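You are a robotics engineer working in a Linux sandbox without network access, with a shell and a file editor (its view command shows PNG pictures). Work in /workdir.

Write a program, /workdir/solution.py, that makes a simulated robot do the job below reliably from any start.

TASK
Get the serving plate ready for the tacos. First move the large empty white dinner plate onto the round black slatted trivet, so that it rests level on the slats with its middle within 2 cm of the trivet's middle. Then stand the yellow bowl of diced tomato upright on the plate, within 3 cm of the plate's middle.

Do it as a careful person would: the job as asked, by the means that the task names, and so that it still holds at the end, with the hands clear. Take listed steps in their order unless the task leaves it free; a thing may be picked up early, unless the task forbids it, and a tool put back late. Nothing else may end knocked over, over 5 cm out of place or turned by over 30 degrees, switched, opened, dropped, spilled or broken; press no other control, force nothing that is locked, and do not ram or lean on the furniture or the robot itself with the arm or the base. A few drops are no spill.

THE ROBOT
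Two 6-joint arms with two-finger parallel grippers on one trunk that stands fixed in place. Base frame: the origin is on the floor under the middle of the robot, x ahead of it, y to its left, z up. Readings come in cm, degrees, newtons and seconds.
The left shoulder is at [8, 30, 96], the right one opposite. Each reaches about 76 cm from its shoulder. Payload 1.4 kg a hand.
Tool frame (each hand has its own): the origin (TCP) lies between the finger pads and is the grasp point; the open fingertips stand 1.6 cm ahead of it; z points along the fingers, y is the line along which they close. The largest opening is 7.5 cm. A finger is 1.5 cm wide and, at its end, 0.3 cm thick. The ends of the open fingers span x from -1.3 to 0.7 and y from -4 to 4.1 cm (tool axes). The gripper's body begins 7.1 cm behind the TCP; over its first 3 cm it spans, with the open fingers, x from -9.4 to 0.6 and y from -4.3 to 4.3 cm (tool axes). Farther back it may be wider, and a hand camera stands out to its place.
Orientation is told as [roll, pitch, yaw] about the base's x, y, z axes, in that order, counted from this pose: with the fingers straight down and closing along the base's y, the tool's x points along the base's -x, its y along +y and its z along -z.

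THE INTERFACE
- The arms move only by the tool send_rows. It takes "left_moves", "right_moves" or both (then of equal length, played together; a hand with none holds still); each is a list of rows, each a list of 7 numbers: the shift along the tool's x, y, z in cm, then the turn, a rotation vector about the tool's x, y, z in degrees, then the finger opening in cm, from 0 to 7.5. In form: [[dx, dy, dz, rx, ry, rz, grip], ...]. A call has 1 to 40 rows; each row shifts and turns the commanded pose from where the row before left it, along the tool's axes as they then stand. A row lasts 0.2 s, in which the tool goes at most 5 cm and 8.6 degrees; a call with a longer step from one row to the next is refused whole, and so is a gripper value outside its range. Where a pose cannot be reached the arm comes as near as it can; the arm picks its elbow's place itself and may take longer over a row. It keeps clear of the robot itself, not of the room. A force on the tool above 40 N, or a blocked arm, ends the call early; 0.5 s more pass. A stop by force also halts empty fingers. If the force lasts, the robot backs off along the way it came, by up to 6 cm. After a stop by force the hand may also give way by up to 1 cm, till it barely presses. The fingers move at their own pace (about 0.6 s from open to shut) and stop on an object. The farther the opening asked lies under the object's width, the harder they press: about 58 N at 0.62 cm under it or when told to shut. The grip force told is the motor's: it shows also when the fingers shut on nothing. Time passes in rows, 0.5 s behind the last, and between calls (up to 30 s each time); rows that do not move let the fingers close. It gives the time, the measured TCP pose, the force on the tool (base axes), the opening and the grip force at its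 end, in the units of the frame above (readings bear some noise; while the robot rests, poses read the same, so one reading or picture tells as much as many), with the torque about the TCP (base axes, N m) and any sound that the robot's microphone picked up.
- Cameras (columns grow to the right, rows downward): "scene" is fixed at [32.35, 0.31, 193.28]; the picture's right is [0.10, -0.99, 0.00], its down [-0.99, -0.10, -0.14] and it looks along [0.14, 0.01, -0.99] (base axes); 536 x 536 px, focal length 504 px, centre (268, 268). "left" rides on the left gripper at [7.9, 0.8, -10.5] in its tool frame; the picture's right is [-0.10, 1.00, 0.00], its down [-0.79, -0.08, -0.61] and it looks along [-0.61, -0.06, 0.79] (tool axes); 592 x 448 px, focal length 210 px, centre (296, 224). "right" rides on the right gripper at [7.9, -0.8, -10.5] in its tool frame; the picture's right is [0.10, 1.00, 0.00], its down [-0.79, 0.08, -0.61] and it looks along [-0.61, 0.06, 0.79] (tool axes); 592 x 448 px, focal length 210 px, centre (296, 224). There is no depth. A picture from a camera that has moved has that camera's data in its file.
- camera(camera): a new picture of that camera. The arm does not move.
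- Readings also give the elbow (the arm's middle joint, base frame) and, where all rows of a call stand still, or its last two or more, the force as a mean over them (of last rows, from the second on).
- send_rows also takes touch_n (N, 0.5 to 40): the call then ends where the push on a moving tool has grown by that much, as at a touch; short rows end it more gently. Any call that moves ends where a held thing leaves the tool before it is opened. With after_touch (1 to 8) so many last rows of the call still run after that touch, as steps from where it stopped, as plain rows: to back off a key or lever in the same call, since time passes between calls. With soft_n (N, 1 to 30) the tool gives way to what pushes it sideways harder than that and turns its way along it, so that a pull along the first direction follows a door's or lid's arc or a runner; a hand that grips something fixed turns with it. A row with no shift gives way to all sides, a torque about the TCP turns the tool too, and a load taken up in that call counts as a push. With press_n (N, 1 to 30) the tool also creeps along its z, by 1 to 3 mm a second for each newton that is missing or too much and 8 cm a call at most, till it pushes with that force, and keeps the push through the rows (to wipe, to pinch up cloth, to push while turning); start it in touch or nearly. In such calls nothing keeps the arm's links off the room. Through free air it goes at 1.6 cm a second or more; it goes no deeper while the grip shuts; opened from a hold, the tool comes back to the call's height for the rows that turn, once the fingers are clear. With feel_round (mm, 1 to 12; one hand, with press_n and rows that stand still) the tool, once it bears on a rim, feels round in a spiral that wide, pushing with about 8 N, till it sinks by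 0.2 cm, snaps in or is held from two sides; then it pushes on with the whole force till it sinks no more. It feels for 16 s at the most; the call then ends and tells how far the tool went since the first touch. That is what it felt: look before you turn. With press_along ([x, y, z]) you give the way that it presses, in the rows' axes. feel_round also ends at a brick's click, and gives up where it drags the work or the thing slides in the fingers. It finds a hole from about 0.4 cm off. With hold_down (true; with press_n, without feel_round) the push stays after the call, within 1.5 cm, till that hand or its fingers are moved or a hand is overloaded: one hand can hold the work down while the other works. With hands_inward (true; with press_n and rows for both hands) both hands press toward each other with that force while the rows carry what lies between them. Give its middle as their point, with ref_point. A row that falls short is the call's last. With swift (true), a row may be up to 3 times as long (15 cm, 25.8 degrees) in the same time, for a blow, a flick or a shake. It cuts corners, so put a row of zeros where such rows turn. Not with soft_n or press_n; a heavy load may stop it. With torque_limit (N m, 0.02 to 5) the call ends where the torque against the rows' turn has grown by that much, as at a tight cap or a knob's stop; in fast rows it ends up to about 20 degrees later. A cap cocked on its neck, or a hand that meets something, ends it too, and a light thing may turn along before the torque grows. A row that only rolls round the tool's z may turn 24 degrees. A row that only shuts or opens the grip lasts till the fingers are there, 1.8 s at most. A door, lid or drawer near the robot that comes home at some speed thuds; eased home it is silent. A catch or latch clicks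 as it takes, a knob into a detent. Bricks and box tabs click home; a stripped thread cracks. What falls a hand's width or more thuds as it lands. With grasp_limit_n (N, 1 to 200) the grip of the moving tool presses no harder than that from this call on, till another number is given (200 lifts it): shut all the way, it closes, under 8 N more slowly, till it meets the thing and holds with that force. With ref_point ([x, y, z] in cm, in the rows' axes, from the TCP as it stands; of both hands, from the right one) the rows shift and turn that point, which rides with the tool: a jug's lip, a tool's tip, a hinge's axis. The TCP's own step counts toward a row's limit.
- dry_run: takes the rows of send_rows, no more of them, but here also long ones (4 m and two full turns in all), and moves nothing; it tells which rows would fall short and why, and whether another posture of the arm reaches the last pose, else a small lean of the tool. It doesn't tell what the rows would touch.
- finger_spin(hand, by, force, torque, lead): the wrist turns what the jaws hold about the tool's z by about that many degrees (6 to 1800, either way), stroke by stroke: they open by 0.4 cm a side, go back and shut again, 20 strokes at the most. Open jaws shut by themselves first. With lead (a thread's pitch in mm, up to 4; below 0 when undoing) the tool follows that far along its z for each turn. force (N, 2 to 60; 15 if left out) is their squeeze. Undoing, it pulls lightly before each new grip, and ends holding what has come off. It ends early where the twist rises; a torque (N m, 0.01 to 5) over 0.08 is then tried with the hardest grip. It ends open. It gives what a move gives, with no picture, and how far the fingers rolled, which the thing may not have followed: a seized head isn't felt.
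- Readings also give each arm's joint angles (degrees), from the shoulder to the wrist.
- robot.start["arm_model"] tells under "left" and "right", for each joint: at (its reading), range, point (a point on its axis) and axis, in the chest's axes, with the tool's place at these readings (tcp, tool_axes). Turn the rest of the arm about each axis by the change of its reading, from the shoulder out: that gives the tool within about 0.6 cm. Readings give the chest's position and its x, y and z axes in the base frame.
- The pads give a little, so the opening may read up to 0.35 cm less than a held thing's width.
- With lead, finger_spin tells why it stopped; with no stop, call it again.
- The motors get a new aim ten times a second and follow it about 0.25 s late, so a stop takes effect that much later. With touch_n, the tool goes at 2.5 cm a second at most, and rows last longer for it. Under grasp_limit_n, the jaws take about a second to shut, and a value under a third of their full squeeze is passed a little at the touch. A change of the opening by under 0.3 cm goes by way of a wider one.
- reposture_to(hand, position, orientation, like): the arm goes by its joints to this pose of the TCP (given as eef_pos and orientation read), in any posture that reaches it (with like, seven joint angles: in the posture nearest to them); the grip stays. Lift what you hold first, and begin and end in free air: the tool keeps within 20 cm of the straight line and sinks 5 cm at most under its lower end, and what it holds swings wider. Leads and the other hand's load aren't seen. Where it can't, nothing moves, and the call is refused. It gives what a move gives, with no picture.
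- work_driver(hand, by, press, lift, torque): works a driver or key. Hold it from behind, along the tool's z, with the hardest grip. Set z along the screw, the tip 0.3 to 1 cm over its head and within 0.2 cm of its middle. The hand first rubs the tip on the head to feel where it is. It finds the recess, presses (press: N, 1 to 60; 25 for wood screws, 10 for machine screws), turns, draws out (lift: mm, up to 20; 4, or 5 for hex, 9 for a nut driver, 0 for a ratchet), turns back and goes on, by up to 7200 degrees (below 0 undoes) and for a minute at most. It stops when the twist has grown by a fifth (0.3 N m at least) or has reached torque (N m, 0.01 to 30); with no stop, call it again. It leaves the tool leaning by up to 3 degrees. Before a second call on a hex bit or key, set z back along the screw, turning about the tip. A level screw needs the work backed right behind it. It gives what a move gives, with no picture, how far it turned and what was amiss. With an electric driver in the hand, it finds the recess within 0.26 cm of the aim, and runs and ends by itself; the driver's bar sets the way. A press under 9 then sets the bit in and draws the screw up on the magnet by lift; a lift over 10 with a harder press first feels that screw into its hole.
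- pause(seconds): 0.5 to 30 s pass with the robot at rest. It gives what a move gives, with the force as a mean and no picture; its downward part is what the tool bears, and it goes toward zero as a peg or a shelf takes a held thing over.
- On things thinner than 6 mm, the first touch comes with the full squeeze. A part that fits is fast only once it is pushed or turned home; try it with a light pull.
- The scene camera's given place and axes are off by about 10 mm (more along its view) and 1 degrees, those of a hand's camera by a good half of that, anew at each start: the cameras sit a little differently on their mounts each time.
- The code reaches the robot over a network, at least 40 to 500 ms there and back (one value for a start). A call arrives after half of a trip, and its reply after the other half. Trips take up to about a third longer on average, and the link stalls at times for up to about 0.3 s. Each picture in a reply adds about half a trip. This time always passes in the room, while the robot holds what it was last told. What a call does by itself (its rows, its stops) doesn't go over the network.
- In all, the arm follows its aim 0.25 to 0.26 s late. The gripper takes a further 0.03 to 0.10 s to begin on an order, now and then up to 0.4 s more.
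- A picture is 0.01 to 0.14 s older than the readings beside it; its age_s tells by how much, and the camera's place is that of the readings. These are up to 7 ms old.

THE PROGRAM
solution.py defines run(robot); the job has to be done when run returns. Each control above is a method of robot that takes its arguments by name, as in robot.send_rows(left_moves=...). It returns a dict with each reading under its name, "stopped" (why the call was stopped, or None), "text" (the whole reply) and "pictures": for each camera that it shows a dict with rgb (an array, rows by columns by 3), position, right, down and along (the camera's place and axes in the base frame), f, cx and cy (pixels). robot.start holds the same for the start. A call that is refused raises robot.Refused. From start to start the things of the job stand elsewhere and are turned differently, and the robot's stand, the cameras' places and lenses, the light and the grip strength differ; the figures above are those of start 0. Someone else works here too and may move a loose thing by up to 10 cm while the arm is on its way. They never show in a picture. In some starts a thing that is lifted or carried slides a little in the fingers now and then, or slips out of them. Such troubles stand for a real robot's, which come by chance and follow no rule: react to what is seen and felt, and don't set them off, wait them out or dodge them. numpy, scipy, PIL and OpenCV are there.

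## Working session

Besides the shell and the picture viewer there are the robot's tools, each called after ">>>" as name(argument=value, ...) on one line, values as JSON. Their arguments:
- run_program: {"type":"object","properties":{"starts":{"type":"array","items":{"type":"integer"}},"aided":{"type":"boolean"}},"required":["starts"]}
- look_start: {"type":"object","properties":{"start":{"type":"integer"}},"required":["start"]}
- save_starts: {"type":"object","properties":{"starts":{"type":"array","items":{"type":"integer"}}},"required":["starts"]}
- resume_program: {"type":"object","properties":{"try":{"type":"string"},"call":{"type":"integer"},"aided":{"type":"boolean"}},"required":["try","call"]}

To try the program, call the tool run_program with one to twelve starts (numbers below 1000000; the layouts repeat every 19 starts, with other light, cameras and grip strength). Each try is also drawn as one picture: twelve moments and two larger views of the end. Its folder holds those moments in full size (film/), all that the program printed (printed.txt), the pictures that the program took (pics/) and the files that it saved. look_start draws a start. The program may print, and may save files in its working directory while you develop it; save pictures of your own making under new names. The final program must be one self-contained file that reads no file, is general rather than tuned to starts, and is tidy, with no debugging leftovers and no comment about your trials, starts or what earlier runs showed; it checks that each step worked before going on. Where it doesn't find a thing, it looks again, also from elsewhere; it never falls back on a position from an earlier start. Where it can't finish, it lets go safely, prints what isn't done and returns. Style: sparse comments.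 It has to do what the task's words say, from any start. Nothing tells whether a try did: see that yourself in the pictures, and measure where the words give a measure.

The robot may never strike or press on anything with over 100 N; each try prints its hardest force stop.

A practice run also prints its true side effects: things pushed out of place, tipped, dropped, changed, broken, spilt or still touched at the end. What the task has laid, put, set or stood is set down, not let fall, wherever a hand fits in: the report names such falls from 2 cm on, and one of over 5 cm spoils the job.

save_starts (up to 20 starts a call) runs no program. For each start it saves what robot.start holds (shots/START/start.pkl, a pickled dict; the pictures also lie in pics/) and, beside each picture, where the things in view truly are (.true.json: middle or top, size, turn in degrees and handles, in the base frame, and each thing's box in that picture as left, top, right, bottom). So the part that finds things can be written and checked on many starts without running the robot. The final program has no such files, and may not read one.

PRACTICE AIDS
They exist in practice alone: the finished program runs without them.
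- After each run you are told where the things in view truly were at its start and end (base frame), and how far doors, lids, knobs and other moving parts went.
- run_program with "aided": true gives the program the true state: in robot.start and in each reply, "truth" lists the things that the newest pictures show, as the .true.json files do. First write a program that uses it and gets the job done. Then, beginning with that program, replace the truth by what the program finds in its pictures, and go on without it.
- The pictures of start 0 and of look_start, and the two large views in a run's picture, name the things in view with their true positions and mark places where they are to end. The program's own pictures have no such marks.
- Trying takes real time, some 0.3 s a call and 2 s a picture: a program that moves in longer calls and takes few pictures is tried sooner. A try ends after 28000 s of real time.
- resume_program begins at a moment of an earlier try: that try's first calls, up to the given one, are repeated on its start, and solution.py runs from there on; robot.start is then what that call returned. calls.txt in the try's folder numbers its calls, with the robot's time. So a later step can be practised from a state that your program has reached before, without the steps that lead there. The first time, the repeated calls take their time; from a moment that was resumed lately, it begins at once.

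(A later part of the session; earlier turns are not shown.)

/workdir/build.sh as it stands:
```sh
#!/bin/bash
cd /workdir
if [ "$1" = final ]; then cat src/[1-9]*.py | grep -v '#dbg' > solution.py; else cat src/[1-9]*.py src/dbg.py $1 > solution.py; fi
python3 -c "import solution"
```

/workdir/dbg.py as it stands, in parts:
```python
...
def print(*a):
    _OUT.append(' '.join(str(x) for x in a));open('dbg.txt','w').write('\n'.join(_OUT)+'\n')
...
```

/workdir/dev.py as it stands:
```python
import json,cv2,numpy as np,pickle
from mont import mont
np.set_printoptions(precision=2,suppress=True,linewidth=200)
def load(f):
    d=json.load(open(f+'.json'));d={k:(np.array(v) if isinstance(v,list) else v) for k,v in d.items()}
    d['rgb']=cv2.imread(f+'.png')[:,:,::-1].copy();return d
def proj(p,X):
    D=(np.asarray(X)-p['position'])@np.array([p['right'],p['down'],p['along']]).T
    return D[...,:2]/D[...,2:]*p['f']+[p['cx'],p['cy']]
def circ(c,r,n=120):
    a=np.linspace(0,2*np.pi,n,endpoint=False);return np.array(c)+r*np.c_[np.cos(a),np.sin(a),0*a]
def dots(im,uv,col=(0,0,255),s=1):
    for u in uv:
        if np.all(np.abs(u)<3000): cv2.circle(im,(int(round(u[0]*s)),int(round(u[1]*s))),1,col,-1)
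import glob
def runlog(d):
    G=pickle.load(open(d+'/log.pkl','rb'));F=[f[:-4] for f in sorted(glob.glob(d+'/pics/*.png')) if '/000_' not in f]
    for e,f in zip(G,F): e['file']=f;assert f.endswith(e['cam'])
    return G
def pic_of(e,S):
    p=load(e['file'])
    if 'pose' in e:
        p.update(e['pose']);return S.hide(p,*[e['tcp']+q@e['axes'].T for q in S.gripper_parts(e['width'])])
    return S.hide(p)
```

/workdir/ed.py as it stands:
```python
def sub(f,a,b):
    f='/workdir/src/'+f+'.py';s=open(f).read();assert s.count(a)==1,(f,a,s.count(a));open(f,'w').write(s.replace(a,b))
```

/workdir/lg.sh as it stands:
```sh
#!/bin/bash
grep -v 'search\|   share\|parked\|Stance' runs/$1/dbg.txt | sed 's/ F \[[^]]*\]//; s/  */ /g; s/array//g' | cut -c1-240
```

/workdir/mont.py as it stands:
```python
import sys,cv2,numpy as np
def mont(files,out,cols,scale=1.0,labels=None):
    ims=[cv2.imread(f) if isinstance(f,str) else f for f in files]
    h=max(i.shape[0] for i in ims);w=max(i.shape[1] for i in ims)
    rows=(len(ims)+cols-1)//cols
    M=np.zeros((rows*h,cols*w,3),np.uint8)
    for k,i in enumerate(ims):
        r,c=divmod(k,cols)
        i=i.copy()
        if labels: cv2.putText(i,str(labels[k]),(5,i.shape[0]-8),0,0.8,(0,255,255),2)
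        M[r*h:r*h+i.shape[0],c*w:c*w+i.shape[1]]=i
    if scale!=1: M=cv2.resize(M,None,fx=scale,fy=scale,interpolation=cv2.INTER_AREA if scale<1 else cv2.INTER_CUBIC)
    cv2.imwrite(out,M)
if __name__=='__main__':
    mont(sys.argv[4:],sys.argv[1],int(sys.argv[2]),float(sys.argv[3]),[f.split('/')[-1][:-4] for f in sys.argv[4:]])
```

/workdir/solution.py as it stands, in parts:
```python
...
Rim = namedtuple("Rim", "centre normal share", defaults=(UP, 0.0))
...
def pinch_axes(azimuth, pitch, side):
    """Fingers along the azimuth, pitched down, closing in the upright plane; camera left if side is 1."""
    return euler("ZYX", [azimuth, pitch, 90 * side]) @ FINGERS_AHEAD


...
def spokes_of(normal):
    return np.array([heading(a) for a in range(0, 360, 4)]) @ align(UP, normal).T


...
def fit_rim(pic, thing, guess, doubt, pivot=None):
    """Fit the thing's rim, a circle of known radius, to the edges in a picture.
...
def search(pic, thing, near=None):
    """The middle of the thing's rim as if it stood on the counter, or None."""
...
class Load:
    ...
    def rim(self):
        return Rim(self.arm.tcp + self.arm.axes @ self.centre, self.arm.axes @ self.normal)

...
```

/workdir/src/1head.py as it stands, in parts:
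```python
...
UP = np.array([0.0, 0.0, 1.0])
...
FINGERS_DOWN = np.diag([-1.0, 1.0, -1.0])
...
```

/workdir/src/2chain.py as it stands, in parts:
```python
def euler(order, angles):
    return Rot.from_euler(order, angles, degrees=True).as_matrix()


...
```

View /workdir/a.png

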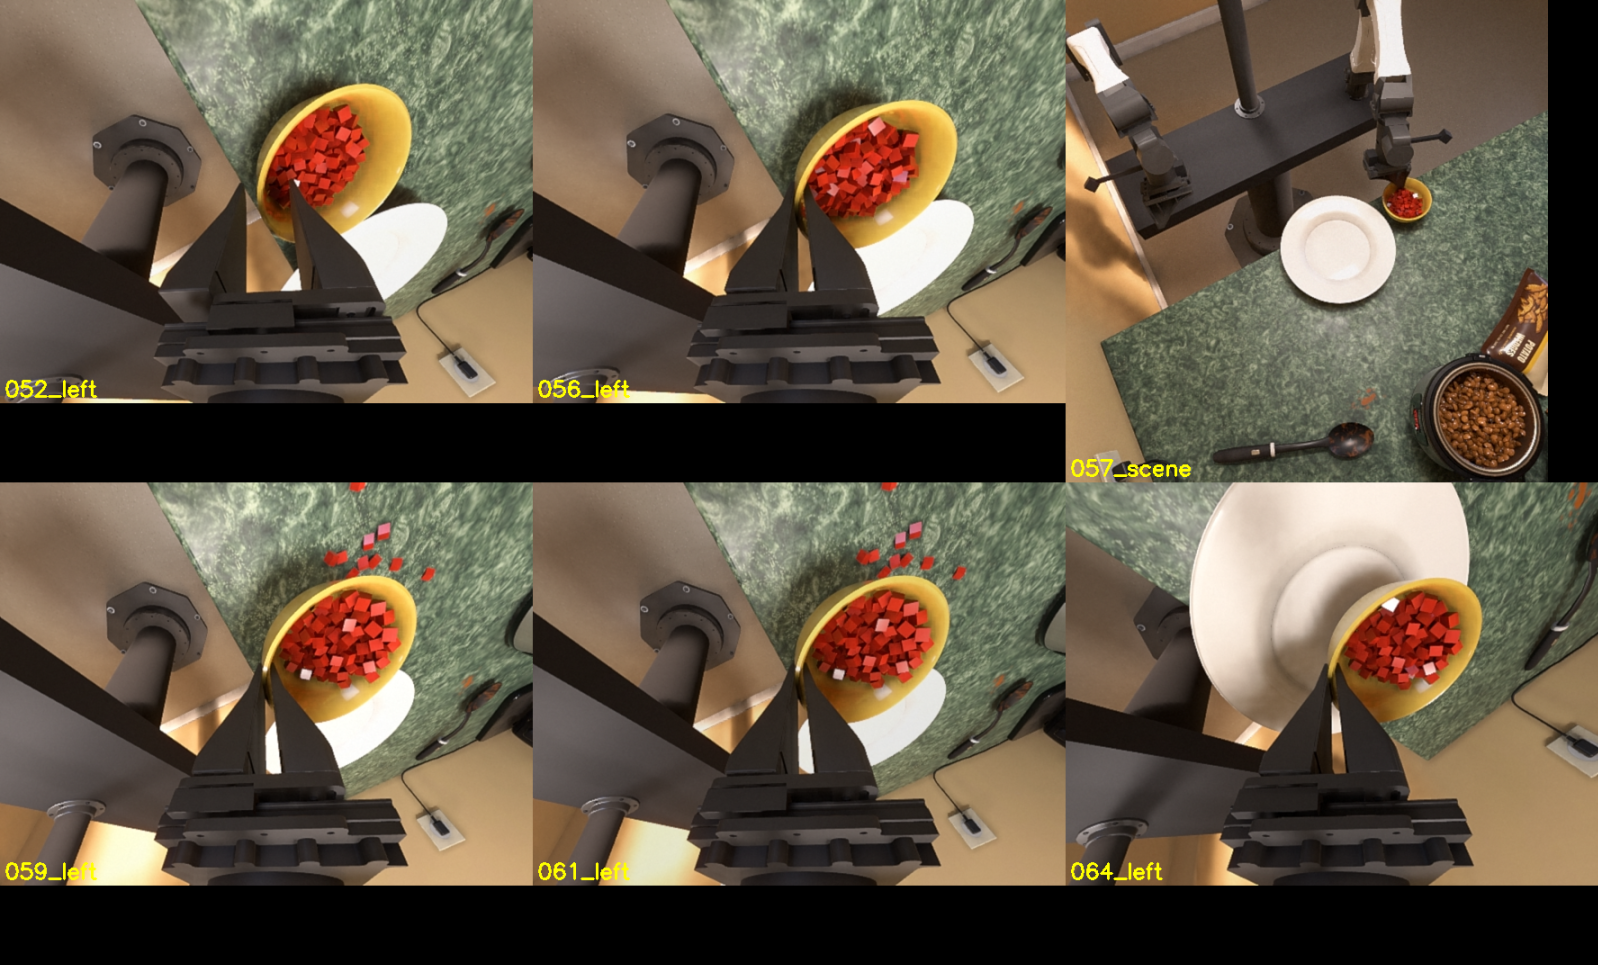

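```bash
cd /workdir; for d in runs/014_*; do echo $d; ./lg.sh $(basename $d) | grep "inspect.*'B'" | sed 's/.*w \([0-9.]*\) share/w \1 share/' ; done; ./lg.sh 014_start5 | grep STOP
```

```text
runs/014_start1
w 0.64 share 0.72 moved [-0.06 -0.56 0.1 ] n [-2.92 -1.63] miss [-0.33 0.45 0.15] err [-0.31 0.77 0.87] ('B', [51.5, 29.6, 94.3], 3)
w 0.64 share 0.72 moved [ 0. 0.1 -0.08] n [-1.56 -2.37] miss [-0.19 -0.12 -0.18] err [-0.13 0.68 0.8 ] ('B', [51.3, 30.2, 98.6], 2)
w 0.61 share 0.71 moved [ 0.08 0. -0.16] n [-2.21 -2.47] miss [-0.21 -0.38 -0.15] err [-0.35 -0.22 0.87] ('B', [49.7, 9.1, 98.5], 3)
w 0.61 share 0.72 moved [ 0. 0.07 -0.04] n [-1.58 0.16] miss [-0.1 -0.22 -0.82] err [-0.24 -0.13 0.89] ('B', [49.7, 8.1, 97.5], 1)
w 0.61 share 0.72 moved [-0.01 -0.02 -0.01] n [-1.27 0.16] miss [-0.17 -0.17 -0.73] err [-0.24 -0.13 0.94] ('B', [49.7, 8.0, 96.6], 1)
runs/014_start10
w 0.61 share 0.71 moved [-0.16 -0.38 0.03] n [-4.02 -2.71] miss [-0.27 0.24 0.27] err [ 0.02 -0.02 -0.32] ('B', [57.2, 28.3, 94.1], 5)
w 0.61 share 0.71 moved [ 0.11 -0.05 -0.12] n [-1.1 -0.13] miss [-0.29 0.39 -0.14] err [ 0.3 0.05 -0.4 ] ('B', [57.2, 28.3, 98.5], 1)
w 0.61 share 0.69 moved [-0.06 -0.07 -0.04] n [-0.53 0.16] miss [0.28 0.23 0.18] err [ 0.22 0.14 -0.41] ('B', [51.0, 8.8, 98.2], 1)
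w 0.61 share 0.70 moved [ 0.03 0.03 -0.01] n [-0.51 0.27] miss [ 0. 0.24 -0.23] err [ 0.16 0.19 -0.38] ('B', [51.1, 8.3, 96.8], 1)
w 0.61 share 0.70 moved [-0.02 -0.01 -0.04] n [-0.35 -0.16] miss [-0.02 0.26 -0.16] err [ 0.18 0.17 -0.41] ('B', [51.1, 8.3, 96.0], 1)
runs/014_start11
w 0.5 share 0.60 moved [-0.01 -0.51 0.12] n [-7.58 -3.59] miss [-0.39 0.26 0.26] err [-0.5 0.31 1.6 ] ('B', [63.0, 34.0, 94.0], 8)
w 0.4 share 0.71 moved [-0.04 0.23 -0.11] n [ 0.01 -2.41] miss [-0.09 -0.3 0.9 ] err [-0.11 -0.32 1.3 ] ('B', [55.4, 15.6, 93.7], 2)
w 0.4 share 0.70 moved [ 0.12 -0.09 -0.07] n [-1.29 -0.82] miss [-0.28 0.12 0.33] err [-0.03 -0.11 1.18] ('B', [55.4, 15.1, 98.3], 1)
w 0.4 share 0.63 moved [ 0.93 -1.63 -0.61] n [0.12 2.28] miss [-0.47 1.39 0.59] err [ 0.53 -2.24 0.92] ('B', [48.5, -3.9, 98.3], 5)
w 0.4 share 0.60 moved [ 0.09 0.04 -0.04] n [-4.02 4.2 ] miss [-0.05 0.23 -0.58] err [ 0.35 -2.14 1.01] ('B', [48.2, -4.0, 97.7], 10)
w 0.4 share 0.58 moved [-0.02 -0.09 -0.03] n [-4.76 3. ] miss [-0.08 0.2 -0.4 ] err [ 0.35 -2.26 1.06] ('B', [48.1, -3.9, 96.8], 10)
runs/014_start16
w 0.47 share 0.68 moved [-0.08 -0.56 0.15] n [-2.95 -3.5 ] miss [-0.14 0.4 0.51] err [-0.1 -0.42 0.87] ('B', [45.0, 29.0, 93.9], 5)
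w 0.47 share 0.72 moved [ 0.04 -0.03 -0.12] n [-0.97 -0.7 ] miss [-0.14 -0.06 0.16] err [ 0.16 -0.33 0.64] ('B', [44.6, 28.2, 94.5], 0)
w 0.47 share 0.72 moved [-0.01 -0.03 -0.02] n [-0.26 -0.61] miss [ 0.04 -0.02 0.24] err [ 0.24 -0.27 0.66] ('B', [44.4, 28.1, 98.3], 1)
w 0.47 share 0.70 moved [ 0.02 -0.01 0.02] n [-0.34 0.49] miss [0.06 0.02 0. ] err [-0.12 -1.08 0.89] ('B', [42.6, 7.6, 98.3], 1)
w 0.47 share 0.72 moved [ 0.03 -0.07 -0.07] n [-0.63 0.57] miss [ 0.02 0.3 -0.35] err [-0.12 -1.13 0.86] ('B', [42.6, 6.3, 97.0], 1)
w 0.47 share 0.73 moved [-0.01 0.01 -0.02] n [-0.43 0.32] miss [ 0.08 0.22 -0.28] err [-0.17 -1.22 0.77] ('B', [42.6, 6.4, 96.2], 1)
runs/014_start17
w 0.63 share 0.74 moved [-0. -0.27 -0.07] n [-1.85 -2.72] miss [-0.16 0.06 0.34] err [-0.08 -0.01 0.3 ] ('B', [51.6, 37.7, 94.2], 2)
w 0.63 share 0.72 moved [ 0.02 -0.04 -0.1 ] n [-1.37 -0.07] miss [ 0.01 -0.06 -0.68] err [-0.01 0.25 0.23] ('B', [51.4, 37.8, 99.2], 1)
w 0.63 share 0.72 moved [ 0.01 -0.01 0.09] n [-0.64 0.51] miss [-0.04 -0.23 -1.18] err [0.08 0.12 0.33] ('B', [55.8, 17.8, 99.6], 0)
w 0.63 share 0.72 moved [-0.01 0.04 0.01] n [-1.54 0.86] miss [-0.09 -0.07 -1.37] err [0.05 0.18 0.32] ('B', [56.2, 16.9, 98.0], 1)
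w 0.63 share 0.71 moved [-0.04 0. -0.07] n [-1.08 0.57] miss [-0.02 -0.04 -1.06] err [0.08 0.12 0.27] ('B', [56.1, 16.9, 96.9], 0)
runs/014_start2
w 0.55 share 0.71 moved [-0.25 -0.63 0.1 ] n [-3.99 -2. ] miss [-0.18 0.38 0.43] err [-0.01 -0.1 -0.02] ('B', [46.2, 18.3, 94.0], 4)
w 0.55 share 0.73 moved [ 0.26 0.15 -0.8 ] n [ 0.07 -0.44] miss [-0.23 -0.2 0.81] err [0.01 0.02 0.01] ('B', [46.6, 18.9, 97.5], 0)
w 0.55 share 0.72 moved [ 0.03 -0.05 -0.06] n [-0.03 0.06] miss [-0.11 -0. 0.44] err [ 0.07 -0.13 -0.12] ('B', [46.4, 18.9, 98.0], 1)
w 0.44 share 0.64 moved [ 0.88 -1.26 -0.5 ] n [-1.17 2.86] miss [-0.58 0.97 0.26] err [ 0.69 -1.33 -0.35] ('B', [49.2, -1.6, 98.4], 5)
w 0.44 share 0.63 moved [-0.02 0.04 -0.06] n [-4. 3.04] miss [-0.16 -0.04 0.36] err [ 0.57 -1.28 -0.32] ('B', [48.5, -0.6, 96.7], 8)
w 0.44 share 0.68 moved [ 0.08 -0.04 -0.05] n [-4.1 3.4] miss [-0.23 0.04 0.23] err [ 0.66 -1.34 -0.33] ('B', [48.5, -0.6, 96.1], 8)
runs/014_start3
w 0.64 share 0.71 moved [-0.12 -0.61 0.14] n [-2.41 -1.73] miss [-0.17 0.47 0.11] err [ 0.14 -0.36 0.41] ('B', [52.9, 30.1, 94.3], 3)
w 0.64 share 0.72 moved [ 0.03 0.05 -0.04] n [-1.51 -0.65] miss [-0.18 0.01 -0.37] err [ 0.2 -0.49 0.29] ('B', [53.3, 25.1, 94.9], 1)
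w 0.64 share 0.71 moved [ 0.02 0.01 -0.03] n [-0.96 -0.47] miss [-0.09 0.08 -0.32] err [ 0.25 -0.45 0.25] ('B', [53.2, 25.0, 98.8], 1)
w 0.64 share 0.68 moved [ 0.11 -0.06 0.05] n [-5.25 3.28] miss [ 0.02 0.14 -0.39] err [-0.06 -0.45 0.58] ('B', [54.5, 3.7, 98.5], 5)
w 0.64 share 0.69 moved [-0.1 0.01 -0.06] n [-5.34 3. ] miss [ 0.14 0.16 -0.8 ] err [ 0.09 -0.27 0.57] ('B', [54.6, 3.6, 97.4], 5)
w 0.64 share 0.72 moved [ 0.03 -0.01 -0.03] n [-5.13 2.92] miss [ 0.12 0.36 -0.51] err [ 0.13 -0.27 0.53] ('B', [54.6, 3.6, 96.3], 5)
runs/014_start35
w 0.58 share 0.70 moved [-0.12 -0.86 0.16] n [-2.98 -0.84] miss [-0.12 1.06 0.53] err [-0.07 -0.39 0.73] ('B', [45.2, 28.2, 93.9], 3)
w 0.58 share 0.70 moved [ 0.04 -0. -0.17] n [-1.78 -0.63] miss [-0.18 0.14 0.37] err [ 0.09 -0.15 0.5 ] ('B', [45.2, 28.9, 98.2], 1)
w 0.58 share 0.67 moved [ 0.02 -0.07 0.01] n [-1. 0.04] miss [0.17 0.09 0.11] err [-0.14 -1.14 0.66] ('B', [42.2, 7.6, 98.3], 1)
w 0.58 share 0.70 moved [ 0.04 -0.01 -0.05] n [-0.67 -0.06] miss [-0.03 0.17 -0.44] err [-0.15 -1.16 0.68] ('B', [42.8, 6.6, 97.1], 1)
w 0.49 share 0.70 moved [ 0.12 0.02 -0.2 ] n [-1.93 -2.03] miss [-0.24 -0.03 0.19] err [-0.18 -1.34 0.6 ] ('B', [42.9, 6.8, 95.7], 3)
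runs/014_start4
w 0.62 share 0.73 moved [-0.13 -0.33 0.04] n [-3.33 -1.03] miss [-0.15 0.32 0.51] err [-0.12 0.46 0.22] ('B', [50.8, 25.9, 93.9], 3)
w 0.62 share 0.71 moved [ 0.05 -0.07 -0.12] n [-1. 0.04] miss [-0.37 -0.06 0.04] err [0.15 0.32 0.1 ] ('B', [49.3, 20.0, 94.5], 0)
w 0.62 share 0.70 moved [ 0.01 -0. -0.01] n [-0.53 -0.57] miss [-0.07 -0.17 0.36] err [0.19 0.39 0.08] ('B', [49.0, 20.0, 98.1], 1)
w 0.62 share 0.66 moved [ 0.65 -1.34 -0.75] n [3.88 0.13] miss [-0.28 1.1 0.65] err [ 1.05 -0.95 -0.42] ('B', [44.5, -0.8, 98.3], 1)
w 0.62 share 0.67 moved [ 0.07 -0.03 -0.16] n [-0.04 1.9 ] miss [-0.22 0.28 -0.2 ] err [ 0.93 -0.99 -0.54] ('B', [44.3, -0.4, 97.6], 4)
w 0.62 share 0.69 moved [ 0.14 -0.08 -0.04] n [-0.26 0.24] miss [-0.11 0.24 -0.04] err [ 1.11 -1.18 -0.55] ('B', [44.0, -0.3, 96.7], 5)
runs/014_start5
w 0.63 share 0.71 moved [-0.06 -0.52 -0.04] n [-3.26 -2.79] miss [-0.17 0.39 0.38] err [-0.31 0.55 -0.24] ('B', [55.4, 25.7, 94.1], 4)
w 0.63 share 0.70 moved [-0. -0. -0.12] n [-0.93 -0.6 ] miss [ 0.03 0.1 -0.07] err [-0.21 0.72 -0.27] ('B', [55.3, 26.0, 98.5], 1)
w 0.63 share 0.66 moved [ 0.57 -1.6 -0.59] n [0.25 2.08] miss [-0.21 1.36 0.4 ] err [ 0.4 -0.89 -0.65] ('B', [54.7, 5.1, 98.4], 4)
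w 0.63 share 0.64 moved [ 0.02 -0.02 -0.03] n [-3.94 3.95] miss [-0.01 0.34 -0.15] err [ 0.34 -0.8 -0.66] ('B', [54.5, 5.4, 97.4], 9)
w 0.63 share 0.64 moved [ 0.08 -0.12 -0.14] n [-3.75 3.88] miss [-0.1 0.39 -0.09] err [ 0.39 -0.88 -0.75] ('B', [54.6, 5.5, 96.6], 9)
runs/014_start7
w 0.6 share 0.73 moved [ 0.09 -0.4 -0.05] n [-3.12 -3.49] miss [-0.42 0.1 0.33] err [-0.13 0.41 -0.12] ('B', [43.1, 31.5, 94.1], 4)
w 0.51 share 0.72 moved [ 0.2 0.14 -0.19] n [-0.06 -0.59] miss [ 0.03 -0.16 0.05] err [ 0.11 0.63 -0.22] ('B', [46.1, 20.9, 94.5], 1)
w 0.51 share 0.72 moved [-0.14 0.02 -0.04] n [ 0.4 -0.72] miss [ 0.13 -0.17 0.41] err [ 0.15 0.72 -0.18] ('B', [46.0, 20.8, 98.0], 1)
w 0.51 share 0.64 moved [ 1.08 -1.19 -0.47] n [-1.08 2.47] miss [-0.67 1.17 0.2 ] err [ 1.05 -0.17 -0.57] ('B', [52.2, 0.0, 98.6], 5)
w 0.51 share 0.68 moved [ 0.08 0.01 -0.07] n [-3.96 3.66] miss [0.07 0.39 0.09] err [ 1.09 -0.11 -0.58] ('B', [51.5, 0.7, 97.0], 8)
w 0.51 share 0.64 moved [ 0.07 -0.06 -0.07] n [-4.14 2.99] miss [ 0.09 0.31 -0.05] err [ 1.17 -0.25 -0.73] ('B', [51.5, 1.0, 96.5], 9)
runs/014_start9
w 0.62 share 0.71 moved [-0.17 -0.52 0.22] n [-2.95 -2.62] miss [-0.13 0.35 0.13] err [-0.09 0.38 -0.37] ('B', [55.7, 27.2, 94.4], 4)
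w 0.6 share 0.69 moved [-0.01 -0.03 -0.03] n [-0.76 -0.55] miss [ 0.05 0.01 -0.15] err [ 0.02 0.51 -0.28] ('B', [55.6, 27.6, 98.5], 1)
w 0.6 share 0.63 moved [ 0.78 -1. -0.62] n [3.28 0.77] miss [-0.76 1.1 1.07] err [ 0.96 -0.48 -0.9 ] ('B', [46.1, 8.2, 97.9], 1)
w 0.6 share 0.64 moved [ 0.07 -0.03 -0.13] n [0.3 1.43] miss [-0.19 0.23 0.16] err [ 0.86 -0.56 -1.02] ('B', [45.7, 9.1, 97.2], 3)
w 0.6 share 0.67 moved [ 0.07 -0.09 -0.1 ] n [-0.41 0.94] miss [-0.31 0.34 -0.26] err [ 0.93 -0.61 -1.18] ('B', [45.7, 9.0, 96.9], 5)
 7.0 p0 STOP [ 39.55 30.3 100.98] lag [ 0.16 -0.06 1.02] p 89.7 w 7.5 ['clock: 7.0', 'left hand out of reach, approached as far as the arm can: row 5 (row 5: joint 4 at its end (1 is at the shoulder); short by 0.9 cm and 0.0 degrees)', "lef
 7.8 p0 STOP [ 39.69 30.22 100.94] lag [-0.14 0.08 1.06] p 89.5 w 7.5 ['clock: 7.8', 'left hand out of reach, approached as far as the arm can: row 1 (row 1: joint 4 at its end (1 is at the shoulder); short by 0.9 cm and 0.0 degrees)', "lef
 8.6 p0 STOP [ 39.67 30.27 100.95] lag [ 0.02 -0.05 1.05] p 89.5 w 7.5 ['clock: 8.6', 'left hand out of reach, approached as far as the arm can: row 1 (row 1: joint 4 at its end (1 is at the shoulder); short by 0.9 cm and 0.0 degrees)', "le
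 9.4 p0 STOP [ 39.56 30.27 101.03] lag [0.11 0. 0.97] p 89.6 w 7.5 ['clock: 9.4', 'left hand out of reach, approached as far as the arm can: row 1 (row 1: joint 4 at its end (1 is at the shoulder); short by 0.9 cm and 0.0 degrees)', "left j
```

```bash
cd /workdir; cat > v1.py <<'E'
from dev import *
import solution as S
ims=[];lab=[]
for d,i in (('014_start2',25),('014_start2',26),('014_start5',24),('014_start5',25),('014_start4',-5),('014_start9',-4),('014_start11',-4),('014_start7',-4),('014_start3',-4),('014_start1',-4),('014_start10',-4),('014_start17',-4)):
    G=runlog('runs/'+d);e=G[i-1 if i>0 else i];p=pic_of(e,S)
    im=p['rgb'][80:290,250:490,::-1].copy();im=cv2.resize(im,None,fx=1.7,fy=1.7,interpolation=cv2.INTER_CUBIC)
    ims.append(im);lab.append(d[4:]+' %d'%i)
mont(ims,'a.png',4,1,lab)
E
python3 v1.py
```

```text
(no output)
```

View /workdir/a.png

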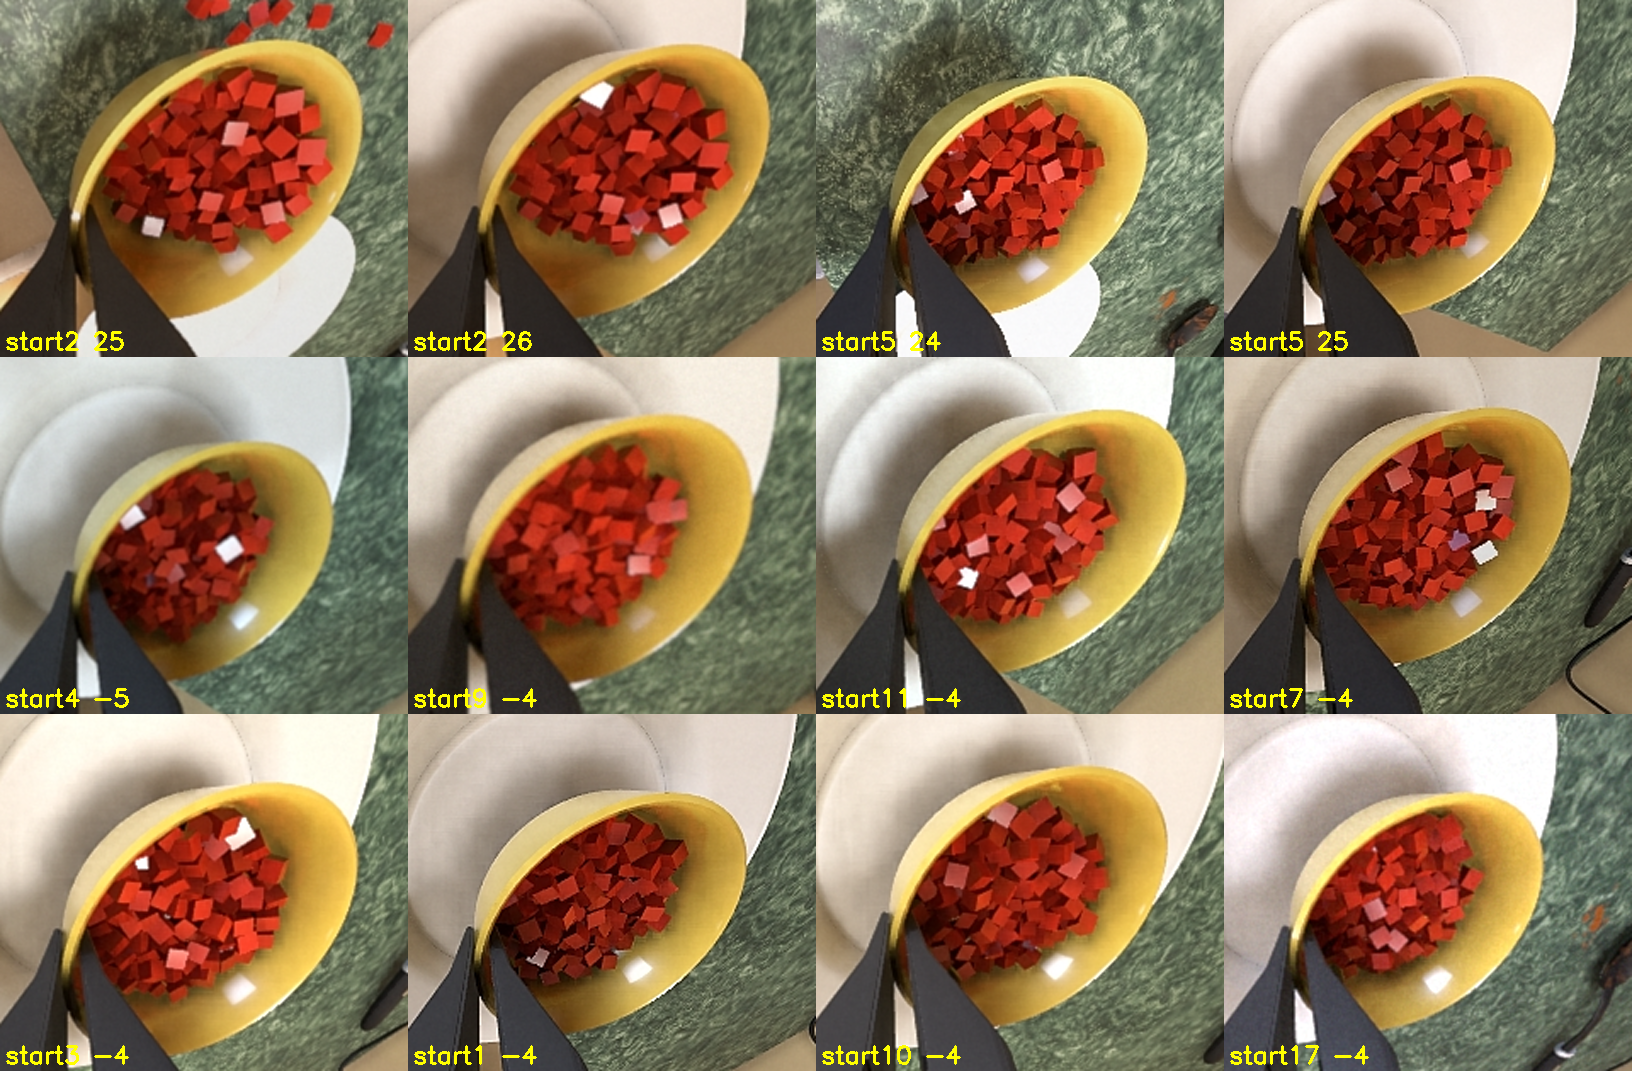

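```bash
cd /workdir; cat > e.py <<'E'
from ed import sub
sub('3vis','''    """The points that make the thing's outline: its rim, and its curved wall where that shows."""
    spokes = spokes_of(rim.normal)
    points = rim.centre + thing.radius * spokes
''','''    """The edges that the thing shows: once round its rim, then once round the outline of a curved wall."""
    spokes = spokes_of(rim.normal)
    points = rim.centre + thing.radius * spokes
    if thing.wall is None:
        return points
''')
sub('3vis','''    return points + curve * ((np.cos(sight) - np.cos(lean)) * spokes - (np.sin(sight) - np.sin(lean)) * rim.normal)
''','''    bulge = (np.cos(sight) - np.cos(lean)) * spokes - (np.sin(sight) - np.sin(lean)) * rim.normal
    return np.vstack([points, points + curve * bulge])
''')
sub('3vis','np.roll(uv, len(ring) // 2, 1)','np.roll(uv, SPOKES // 2, 1)')
sub('3vis','for a in range(0, 360, 4)])','for a in range(0, 360, 360 // SPOKES)])')
sub('3vis','''rims in pictures

''','''rims in pictures

SPOKES = 90


''')
sub('1head','whiteness, 0.4, (0, 0))','whiteness, 0.4, None)')
sub('1head','greyness, 0.05, (0, 0))','greyness, 0.05, None)')
sub('5grasp','self.rim, (1.2, 0.4, 4), arm.tcp)','self.rim, (0.09 * self.thing.radius, 0.4, 4), arm.tcp)')
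E
python3 e.py; ./build.sh; cat > v2.py <<'E'
from dev import *
import solution as S,re,sys
from multiprocessing import Pool
def f(d):
    G=runlog(d);out=[d];c=None
    for l in open(d+'/dbg.txt'):
        if ' shut ' in l: c=None
        if ' inspect ' in l and "'B'" in l:
            e=G[int(re.search(r' p(\d+) ',l)[1])-1];p=pic_of(e,S);A=e['axes'];t=e['tcp']
            if c is None:
                lv=S.pinch_axes(0,71,1 if e['cam']=='left' else -1);c=lv.T@[5.25,0,.85];n=lv.T@S.UP
            g=S.Rim(t+A@c,A@n);r=S.fit_rim(p,S.BOWL,g,(.51,.4,4),t)
            c=A.T@(r.centre-t);n=A.T@r.normal;T=e['truth']['tomato bowl']
            out.append('  %.2f c %s moved %s n %s tilt %d err %s'%(r.share,lv@c,r.centre-g.centre,np.degrees(r.normal[:2]),T['tilt'],r.centre-T['centre']-2.52*S.UP))
    return '\n'.join(out)
for o in Pool(6).map(f,sorted(glob.glob('runs/%s_*'%sys.argv[1]))): print(o)
E
python3 v2.py 014
```

```text
runs/014_start1
  0.64 c [ 5.22 -0.55  0.89] moved [-0.03 -0.55  0.04] n [-3.27 -1.18] tilt 3 err [-0.28  0.78  0.82]
  0.62 c [ 5.22 -0.46  0.82] moved [-0.    0.09 -0.08] n [-1.99 -1.96] tilt 2 err [-0.1   0.68  0.75]
  0.62 c [ 5.31 -0.41  0.64] moved [ 0.09 -0.   -0.18] n [-2.53 -1.69] tilt 3 err [-0.31 -0.24  0.78]
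  0.64 c [ 5.27 -0.35  0.67] moved [-0.01  0.07  0.02] n [-1.57  0.4 ] tilt 1 err [-0.22 -0.14  0.87]
  0.64 c [ 5.27 -0.37  0.66] moved [-0.01 -0.01 -0.01] n [-1.25  0.36] tilt 1 err [-0.22 -0.14  0.92]
runs/014_start10
  0.62 c [ 5.13 -0.38  0.81] moved [-0.14 -0.37 -0.04] n [-4.64 -2.27] tilt 5 err [ 0.04 -0.01 -0.38]
  0.63 c [ 5.24 -0.43  0.73] moved [ 0.11 -0.06 -0.09] n [-1.44  0.16] tilt 1 err [ 0.32  0.05 -0.43]
  0.64 c [ 5.23 -0.51  0.67] moved [-0.05 -0.07 -0.05] n [-0.64  0.58] tilt 1 err [ 0.24  0.13 -0.45]
  0.64 c [ 5.24 -0.47  0.68] moved [0.03 0.03 0.01] n [-0.52  0.47] tilt 1 err [ 0.18  0.17 -0.41]
  0.65 c [ 5.23 -0.48  0.63] moved [-0.02 -0.   -0.04] n [-0.4   0.15] tilt 1 err [ 0.2   0.17 -0.44]
runs/014_start11
  0.58 c [ 5.2  -0.5   0.91] moved [-0.01 -0.5   0.05] n [-8.57 -3.3 ] tilt 8 err [-0.49  0.32  1.54]
  0.66 c [ 5.16 -0.27  0.78] moved [ 0.01  0.23 -0.14] n [-0.62 -1.56] tilt 2 err [-0.07 -0.32  1.21]
  0.66 c [ 5.32 -0.33  0.71] moved [ 0.13 -0.1  -0.07] n [-1.74 -0.04] tilt 1 err [ 0.03 -0.12  1.09]
  0.63 c [ 5.24 -0.31  0.7 ] moved [-0.05  0.06 -0.01] n [-4.72  3.75] tilt 5 err [-0.4  -0.6   1.43]
  0.66 c [ 5.23 -0.3   0.72] moved [-0.    0.02  0.01] n [-9.34  4.69] tilt 10 err [-0.69 -0.5   1.47]
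  0.66 c [ 5.27 -0.34  0.67] moved [ 0.01 -0.06 -0.04] n [-9.93  3.94] tilt 10 err [-0.66 -0.6   1.52]
runs/014_start16
  0.60 c [ 5.19 -0.56  0.97] moved [-0.07 -0.56  0.12] n [-3.17 -3.34] tilt 5 err [-0.08 -0.41  0.85]
  0.62 c [ 5.25 -0.58  0.83] moved [ 0.04 -0.03 -0.14] n [-1.4  -0.27] tilt 0 err [ 0.18 -0.33  0.59]
  0.62 c [ 5.26 -0.61  0.79] moved [ 0.01 -0.03 -0.04] n [-0.8  -0.03] tilt 1 err [ 0.27 -0.27  0.59]
  0.70 c [ 5.28 -0.61  0.83] moved [ 0.02 -0.01  0.04] n [-0.5   0.97] tilt 1 err [-0.09 -1.1   0.84]
  0.71 c [ 5.32 -0.64  0.82] moved [ 0.02 -0.05 -0.02] n [-0.53  0.58] tilt 1 err [-0.11 -1.13  0.86]
  0.72 c [ 5.31 -0.64  0.79] moved [-0.01  0.01 -0.03] n [-0.33  0.42] tilt 1 err [-0.16 -1.22  0.76]
runs/014_start17
  0.64 c [ 5.23 -0.26  0.7 ] moved [ 0.03 -0.25 -0.15] n [-2.56 -2.17] tilt 2 err [-0.05  0.01  0.23]
  0.63 c [ 5.25 -0.3   0.63] moved [ 0.02 -0.04 -0.07] n [-1.69  0.33] tilt 1 err [0.02 0.25 0.18]
  0.69 c [ 5.24 -0.3   0.7 ] moved [-0.01  0.    0.08] n [-1.09  1.25] tilt 0 err [0.1  0.13 0.27]
  0.70 c [ 5.23 -0.28  0.73] moved [-0.01  0.02  0.02] n [-1.81  1.36] tilt 1 err [0.07 0.17 0.27]
  0.71 c [ 5.2  -0.28  0.69] moved [-0.03  0.   -0.04] n [-1.03  0.74] tilt 0 err [0.1  0.11 0.25]
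runs/014_start2
  0.64 c [ 5.21 -0.66  0.88] moved [-0.21 -0.63  0.03] n [-4.49 -1.36] tilt 4 err [ 0.03 -0.1  -0.09]
  0.62 c [ 5.48 -0.43  0.1 ] moved [ 0.27  0.14 -0.8 ] n [-0.24  0.16] tilt 0 err [ 0.05  0.01 -0.06]
  0.64 c [ 5.5  -0.46  0.07] moved [ 0.01 -0.04 -0.03] n [-0.24  0.47] tilt 1 err [ 0.1  -0.13 -0.15]
  0.68 c [ 5.49 -0.51  0.06] moved [-0.04 -0.04 -0.01] n [-5.88  3.05] tilt 5 err [-0.2  -0.12  0.11]
  0.70 c [ 5.47 -0.51 -0.  ] moved [-0.01  0.01 -0.06] n [-8.73  2.99] tilt 8 err [-0.33 -0.1   0.09]
  0.71 c [ 5.48 -0.49 -0.  ] moved [0.02 0.01 0.  ] n [-8.95  3.1 ] tilt 8 err [-0.3  -0.11  0.12]
runs/014_start3
  0.58 c [ 5.14 -0.6   0.97] moved [-0.1  -0.6   0.11] n [-2.67 -1.36] tilt 3 err [ 0.16 -0.35  0.38]
  0.63 c [ 5.2  -0.55  0.89] moved [ 0.05  0.05 -0.08] n [-1.93 -0.05] tilt 1 err [ 0.24 -0.49  0.23]
  0.64 c [ 5.14 -0.57  1.07] moved [-0.05 -0.02  0.18] n [ 0.65 -1.78] tilt 1 err [ 0.22 -0.47  0.4 ]
  0.66 c [ 5.24 -0.51  1.01] moved [ 0.11  0.   -0.06] n [-5.27  3.24] tilt 5 err [-0.1  -0.39  0.61]
  0.69 c [ 5.21 -0.58  0.9 ] moved [-0.05 -0.06 -0.11] n [-5.34  3.17] tilt 5 err [ 0.1  -0.27  0.56]
  0.68 c [ 5.25 -0.58  0.87] moved [ 0.03 -0.01 -0.03] n [-5.16  3.04] tilt 5 err [ 0.15 -0.28  0.52]
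runs/014_start35
  0.61 c [ 5.19 -0.86  0.96] moved [-0.09 -0.86  0.1 ] n [-3.36 -0.46] tilt 3 err [-0.04 -0.38  0.68]
  0.60 c [ 5.25 -0.87  0.78] moved [ 0.06 -0.   -0.19] n [-2.16 -0.02] tilt 1 err [ 0.14 -0.15  0.43]
  0.61 c [ 5.27 -0.92  0.86] moved [-0.01 -0.06  0.08] n [-0.81  0.04] tilt 1 err [-0.13 -1.15  0.66]
  0.63 c [ 5.31 -0.91  0.78] moved [ 0.04 -0.01 -0.09] n [-0.69  0.38] tilt 1 err [-0.13 -1.17  0.64]
  0.63 c [ 5.44 -0.82  0.58] moved [ 0.14  0.01 -0.21] n [-1.87 -1.71] tilt 3 err [-0.15 -1.36  0.56]
runs/014_start4
  0.64 c [ 5.18 -0.33  0.82] moved [-0.1  -0.33 -0.03] n [-3.93 -0.4 ] tilt 3 err [-0.09  0.47  0.15]
  0.64 c [ 5.26 -0.41  0.7 ] moved [ 0.06 -0.09 -0.12] n [-1.39  0.62] tilt 0 err [0.18 0.31 0.02]
  0.63 c [ 5.28 -0.4   0.7 ] moved [ 0.02  0.   -0.  ] n [-0.75  0.04] tilt 1 err [0.23 0.38 0.02]
  0.69 c [ 5.27 -0.47  0.65] moved [-0.05 -0.05 -0.05] n [-0.65  1.03] tilt 1 err [0.38 0.31 0.22]
  0.69 c [ 5.25 -0.48  0.6 ] moved [-0.02  0.   -0.05] n [-5.2   1.48] tilt 4 err [0.13 0.31 0.15]
  0.69 c [ 5.27 -0.41  0.64] moved [0.06 0.05 0.05] n [-5.52 -0.17] tilt 5 err [0.23 0.23 0.25]
runs/014_start5
  0.69 c [ 5.25 -0.52  0.72] moved [-0.03 -0.52 -0.14] n [-4.09 -2.11] tilt 4 err [-0.28  0.55 -0.33]
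  0.67 c [ 5.26 -0.52  0.6 ] moved [ 0.01 -0.   -0.12] n [-1.77  0.18] tilt 1 err [-0.17  0.72 -0.36]
  0.67 c [ 5.28 -0.58  0.62] moved [-0.04 -0.05  0.02] n [-4.27  4.36] tilt 4 err [-0.18  0.63 -0.13]
  0.68 c [ 5.24 -0.59  0.64] moved [-0.03  0.02  0.02] n [-8.63  5.73] tilt 9 err [-0.32  0.77 -0.19]
  0.68 c [ 5.25 -0.61  0.57] moved [ 0.   -0.03 -0.06] n [-8.78  5.1 ] tilt 9 err [-0.35  0.77 -0.18]
runs/014_start7
  0.67 c [ 5.34 -0.39  0.73] moved [ 0.11 -0.39 -0.13] n [-3.82 -3.03] tilt 4 err [-0.11  0.43 -0.18]
  0.66 c [ 5.54 -0.22  0.56] moved [ 0.22  0.13 -0.19] n [-0.6   0.08] tilt 1 err [ 0.14  0.63 -0.29]
  0.64 c [ 5.41 -0.21  0.51] moved [-0.13  0.03 -0.04] n [-0.03 -0.01] tilt 1 err [ 0.19  0.73 -0.25]
  0.69 c [ 5.51 -0.15  0.49] moved [ 0.12  0.   -0.01] n [-5.53  3.73] tilt 5 err [ 0.13  1.01 -0.18]
  0.71 c [ 5.48 -0.15  0.5 ] moved [-0.03  0.01  0.  ] n [-8.83  3.73] tilt 8 err [ 0.05  1.08 -0.18]
  0.72 c [ 5.49 -0.17  0.47] moved [ 0.01 -0.02 -0.03] n [-9.25  2.73] tilt 9 err [ 0.06  0.97 -0.26]
runs/014_start9
  0.68 c [ 5.11 -0.52  1.02] moved [-0.16 -0.51  0.17] n [-3.51 -2.28] tilt 4 err [-0.08  0.39 -0.42]
  0.64 c [ 5.12 -0.54  0.98] moved [ 0.   -0.03 -0.03] n [-1.14 -0.09] tilt 1 err [ 0.04  0.51 -0.33]
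  0.64 c [ 5.12 -0.59  0.94] moved [-0.02 -0.04 -0.05] n [-0.58  0.47] tilt 1 err [ 0.18  0.47 -0.37]
  0.68 c [ 5.13 -0.63  0.88] moved [-0.01 -0.04 -0.05] n [-4.01 -0.05] tilt 3 err [-0.04  0.38 -0.46]
  0.68 c [ 5.15 -0.65  0.86] moved [ 0.   -0.03 -0.02] n [-4.84 -0.94] tilt 5 err [-0.04  0.38 -0.53]
```

```bash
cd /workdir; cat > t1.py <<'E'
def run(robot):
    R=euler("xyz",robot.start["left_orientation"])@FINGERS_DOWN
    d=R.T@UP*0.55
    r=robot.send_rows(left_moves=[[*map(float,d),0,0,0,0]]*8)
    print(r['text'])
    robot.camera(camera='left')
E
./build.sh t1.py; ls runs/014_start2
```

```text
calls.txt
dbg.txt
film
film.png
log.pkl
pics
printed.txt
solution.py
```

>>> resume_program(try="014_start2", call=49, aided=true)

```text
start 2: the program ran to its end; ended at 66 s after 2 calls; force stops 0; side effects: spilled 9 ml or g; tomato bowl is still touched; something was spilt; picture: runs/015_start2/film.png
truly, at the start (base frame, cm): dinner plate middle [52.3, -35.3, 91.2], turned 73.0 degrees; trivet middle [47.5, -2.0, 90.8], turned 124.0 degrees; tomato bowl middle [46.1, 18.7, 92.6], turned 140.0 degrees; packet drawer middle [59.6, -38.9, 74.2], slid to 0.0 (shut 0.0, open 34.0); utensil drawer middle [59.6, 45.6, 74.2], slid to 0.0 (shut 0.0, open 34.0); linen drawer middle [59.6, 3.4, 74.2], slid to 0.0 (shut 0.0, open 34.0)
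truly, at the end (base frame, cm): dinner plate middle [48.0, -1.9, 92.8], turned 113.0 degrees; tomato bowl middle [46.4, 18.2, 97.3], turned 130.0 degrees; linen drawer middle [59.6, 3.4, 74.2], slid to 0.0 (shut 0.0, open 34.0); lid release button middle [83.5, 8.0, 102.8], slid to -0.0 (shut 0.0, open 0.4)
truly, parts that move: packet drawer slides from 0 (shut) to 340 (open) mm: 0 at the start, 0 to 0 on the way, 0 at the end; utensil drawer slides from 0 (shut) to 340 (open) mm: 0 at the start, 0 to 0 on the way, 0 at the end; linen drawer slides from 0 (shut) to 340 (open) mm: 0 at the start, 0 to 0 on the way, 0 at the end; lid release button slides from 0 (shut) to 4 (open) mm: -0 at the start, -0 to -0 on the way, -0 at the end
clock: 66.1
left_eef_pos: [41.16, 20.33, 100.01]
left_orientation: [19.2, -1.2, -105.6]
left_ft_force: [-0.3, 0.2, -4.4]
left_wrist_torque: [0.05, 0.05, -0.02]
left_grip_width: 0.48
left_finger_force: 51.4
left_joint angles: [22.8, 3.5, 0.0, 99.3, 58.1, 91.2, -82.8]
left_elbow: [9.32, 28.6, 122.4]
right_eef_pos: [26.05, -35.01, 103.82]
right_orientation: [-30.3, -0.8, 79.4]
right_ft_force: [0.4, 0.5, -0.7]
right_wrist_torque: [0.02, -0.03, -0.04]
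right_grip_width: 3.51
right_finger_force: 0.1
right_joint angles: [3.0, -39.7, 0.0, 124.1, 65.9, 96.1, -77.8]
right_elbow: [-8.8, -30.78, 116.29]
left joints allow a turn about the tool's z of: [30.0, -210.0]
chest position: [0.02, -0.01, 96.01]
chest axes: [[1.0, 0.0, 0.0], [0.0, 1.0, 0.0], [0.0, 0.0, 1.0]]
```

```bash
cd /workdir; ls runs/015_start2/film; python3 - <<'E'
import cv2,glob
from mont import mont
F=sorted(glob.glob('runs/015_start2/film/*'))
ims=[cv2.imread(f) for f in F];print([i.shape for i in ims])
mont([cv2.resize(i[150:330,300:480],None,fx=2.2,fy=2.2,interpolation=cv2.INTER_CUBIC) for i in ims[:12]],'a.png',4,1,[f.split('/')[-1] for f in F])
E
```

```text
00_0s.png
01_5s.png
02_11s.png
03_17s.png
04_23s.png
05_30s.png
06_43s.png
07_50s.png
08_57s.png
09_62s.png
10_64s.png
11_66s.png
[(400, 640, 3), (400, 640, 3), (400, 640, 3), (400, 640, 3), (400, 640, 3), (400, 640, 3), (400, 640, 3), (400, 640, 3), (400, 640, 3), (400, 640, 3), (400, 640, 3), (400, 640, 3)]
```

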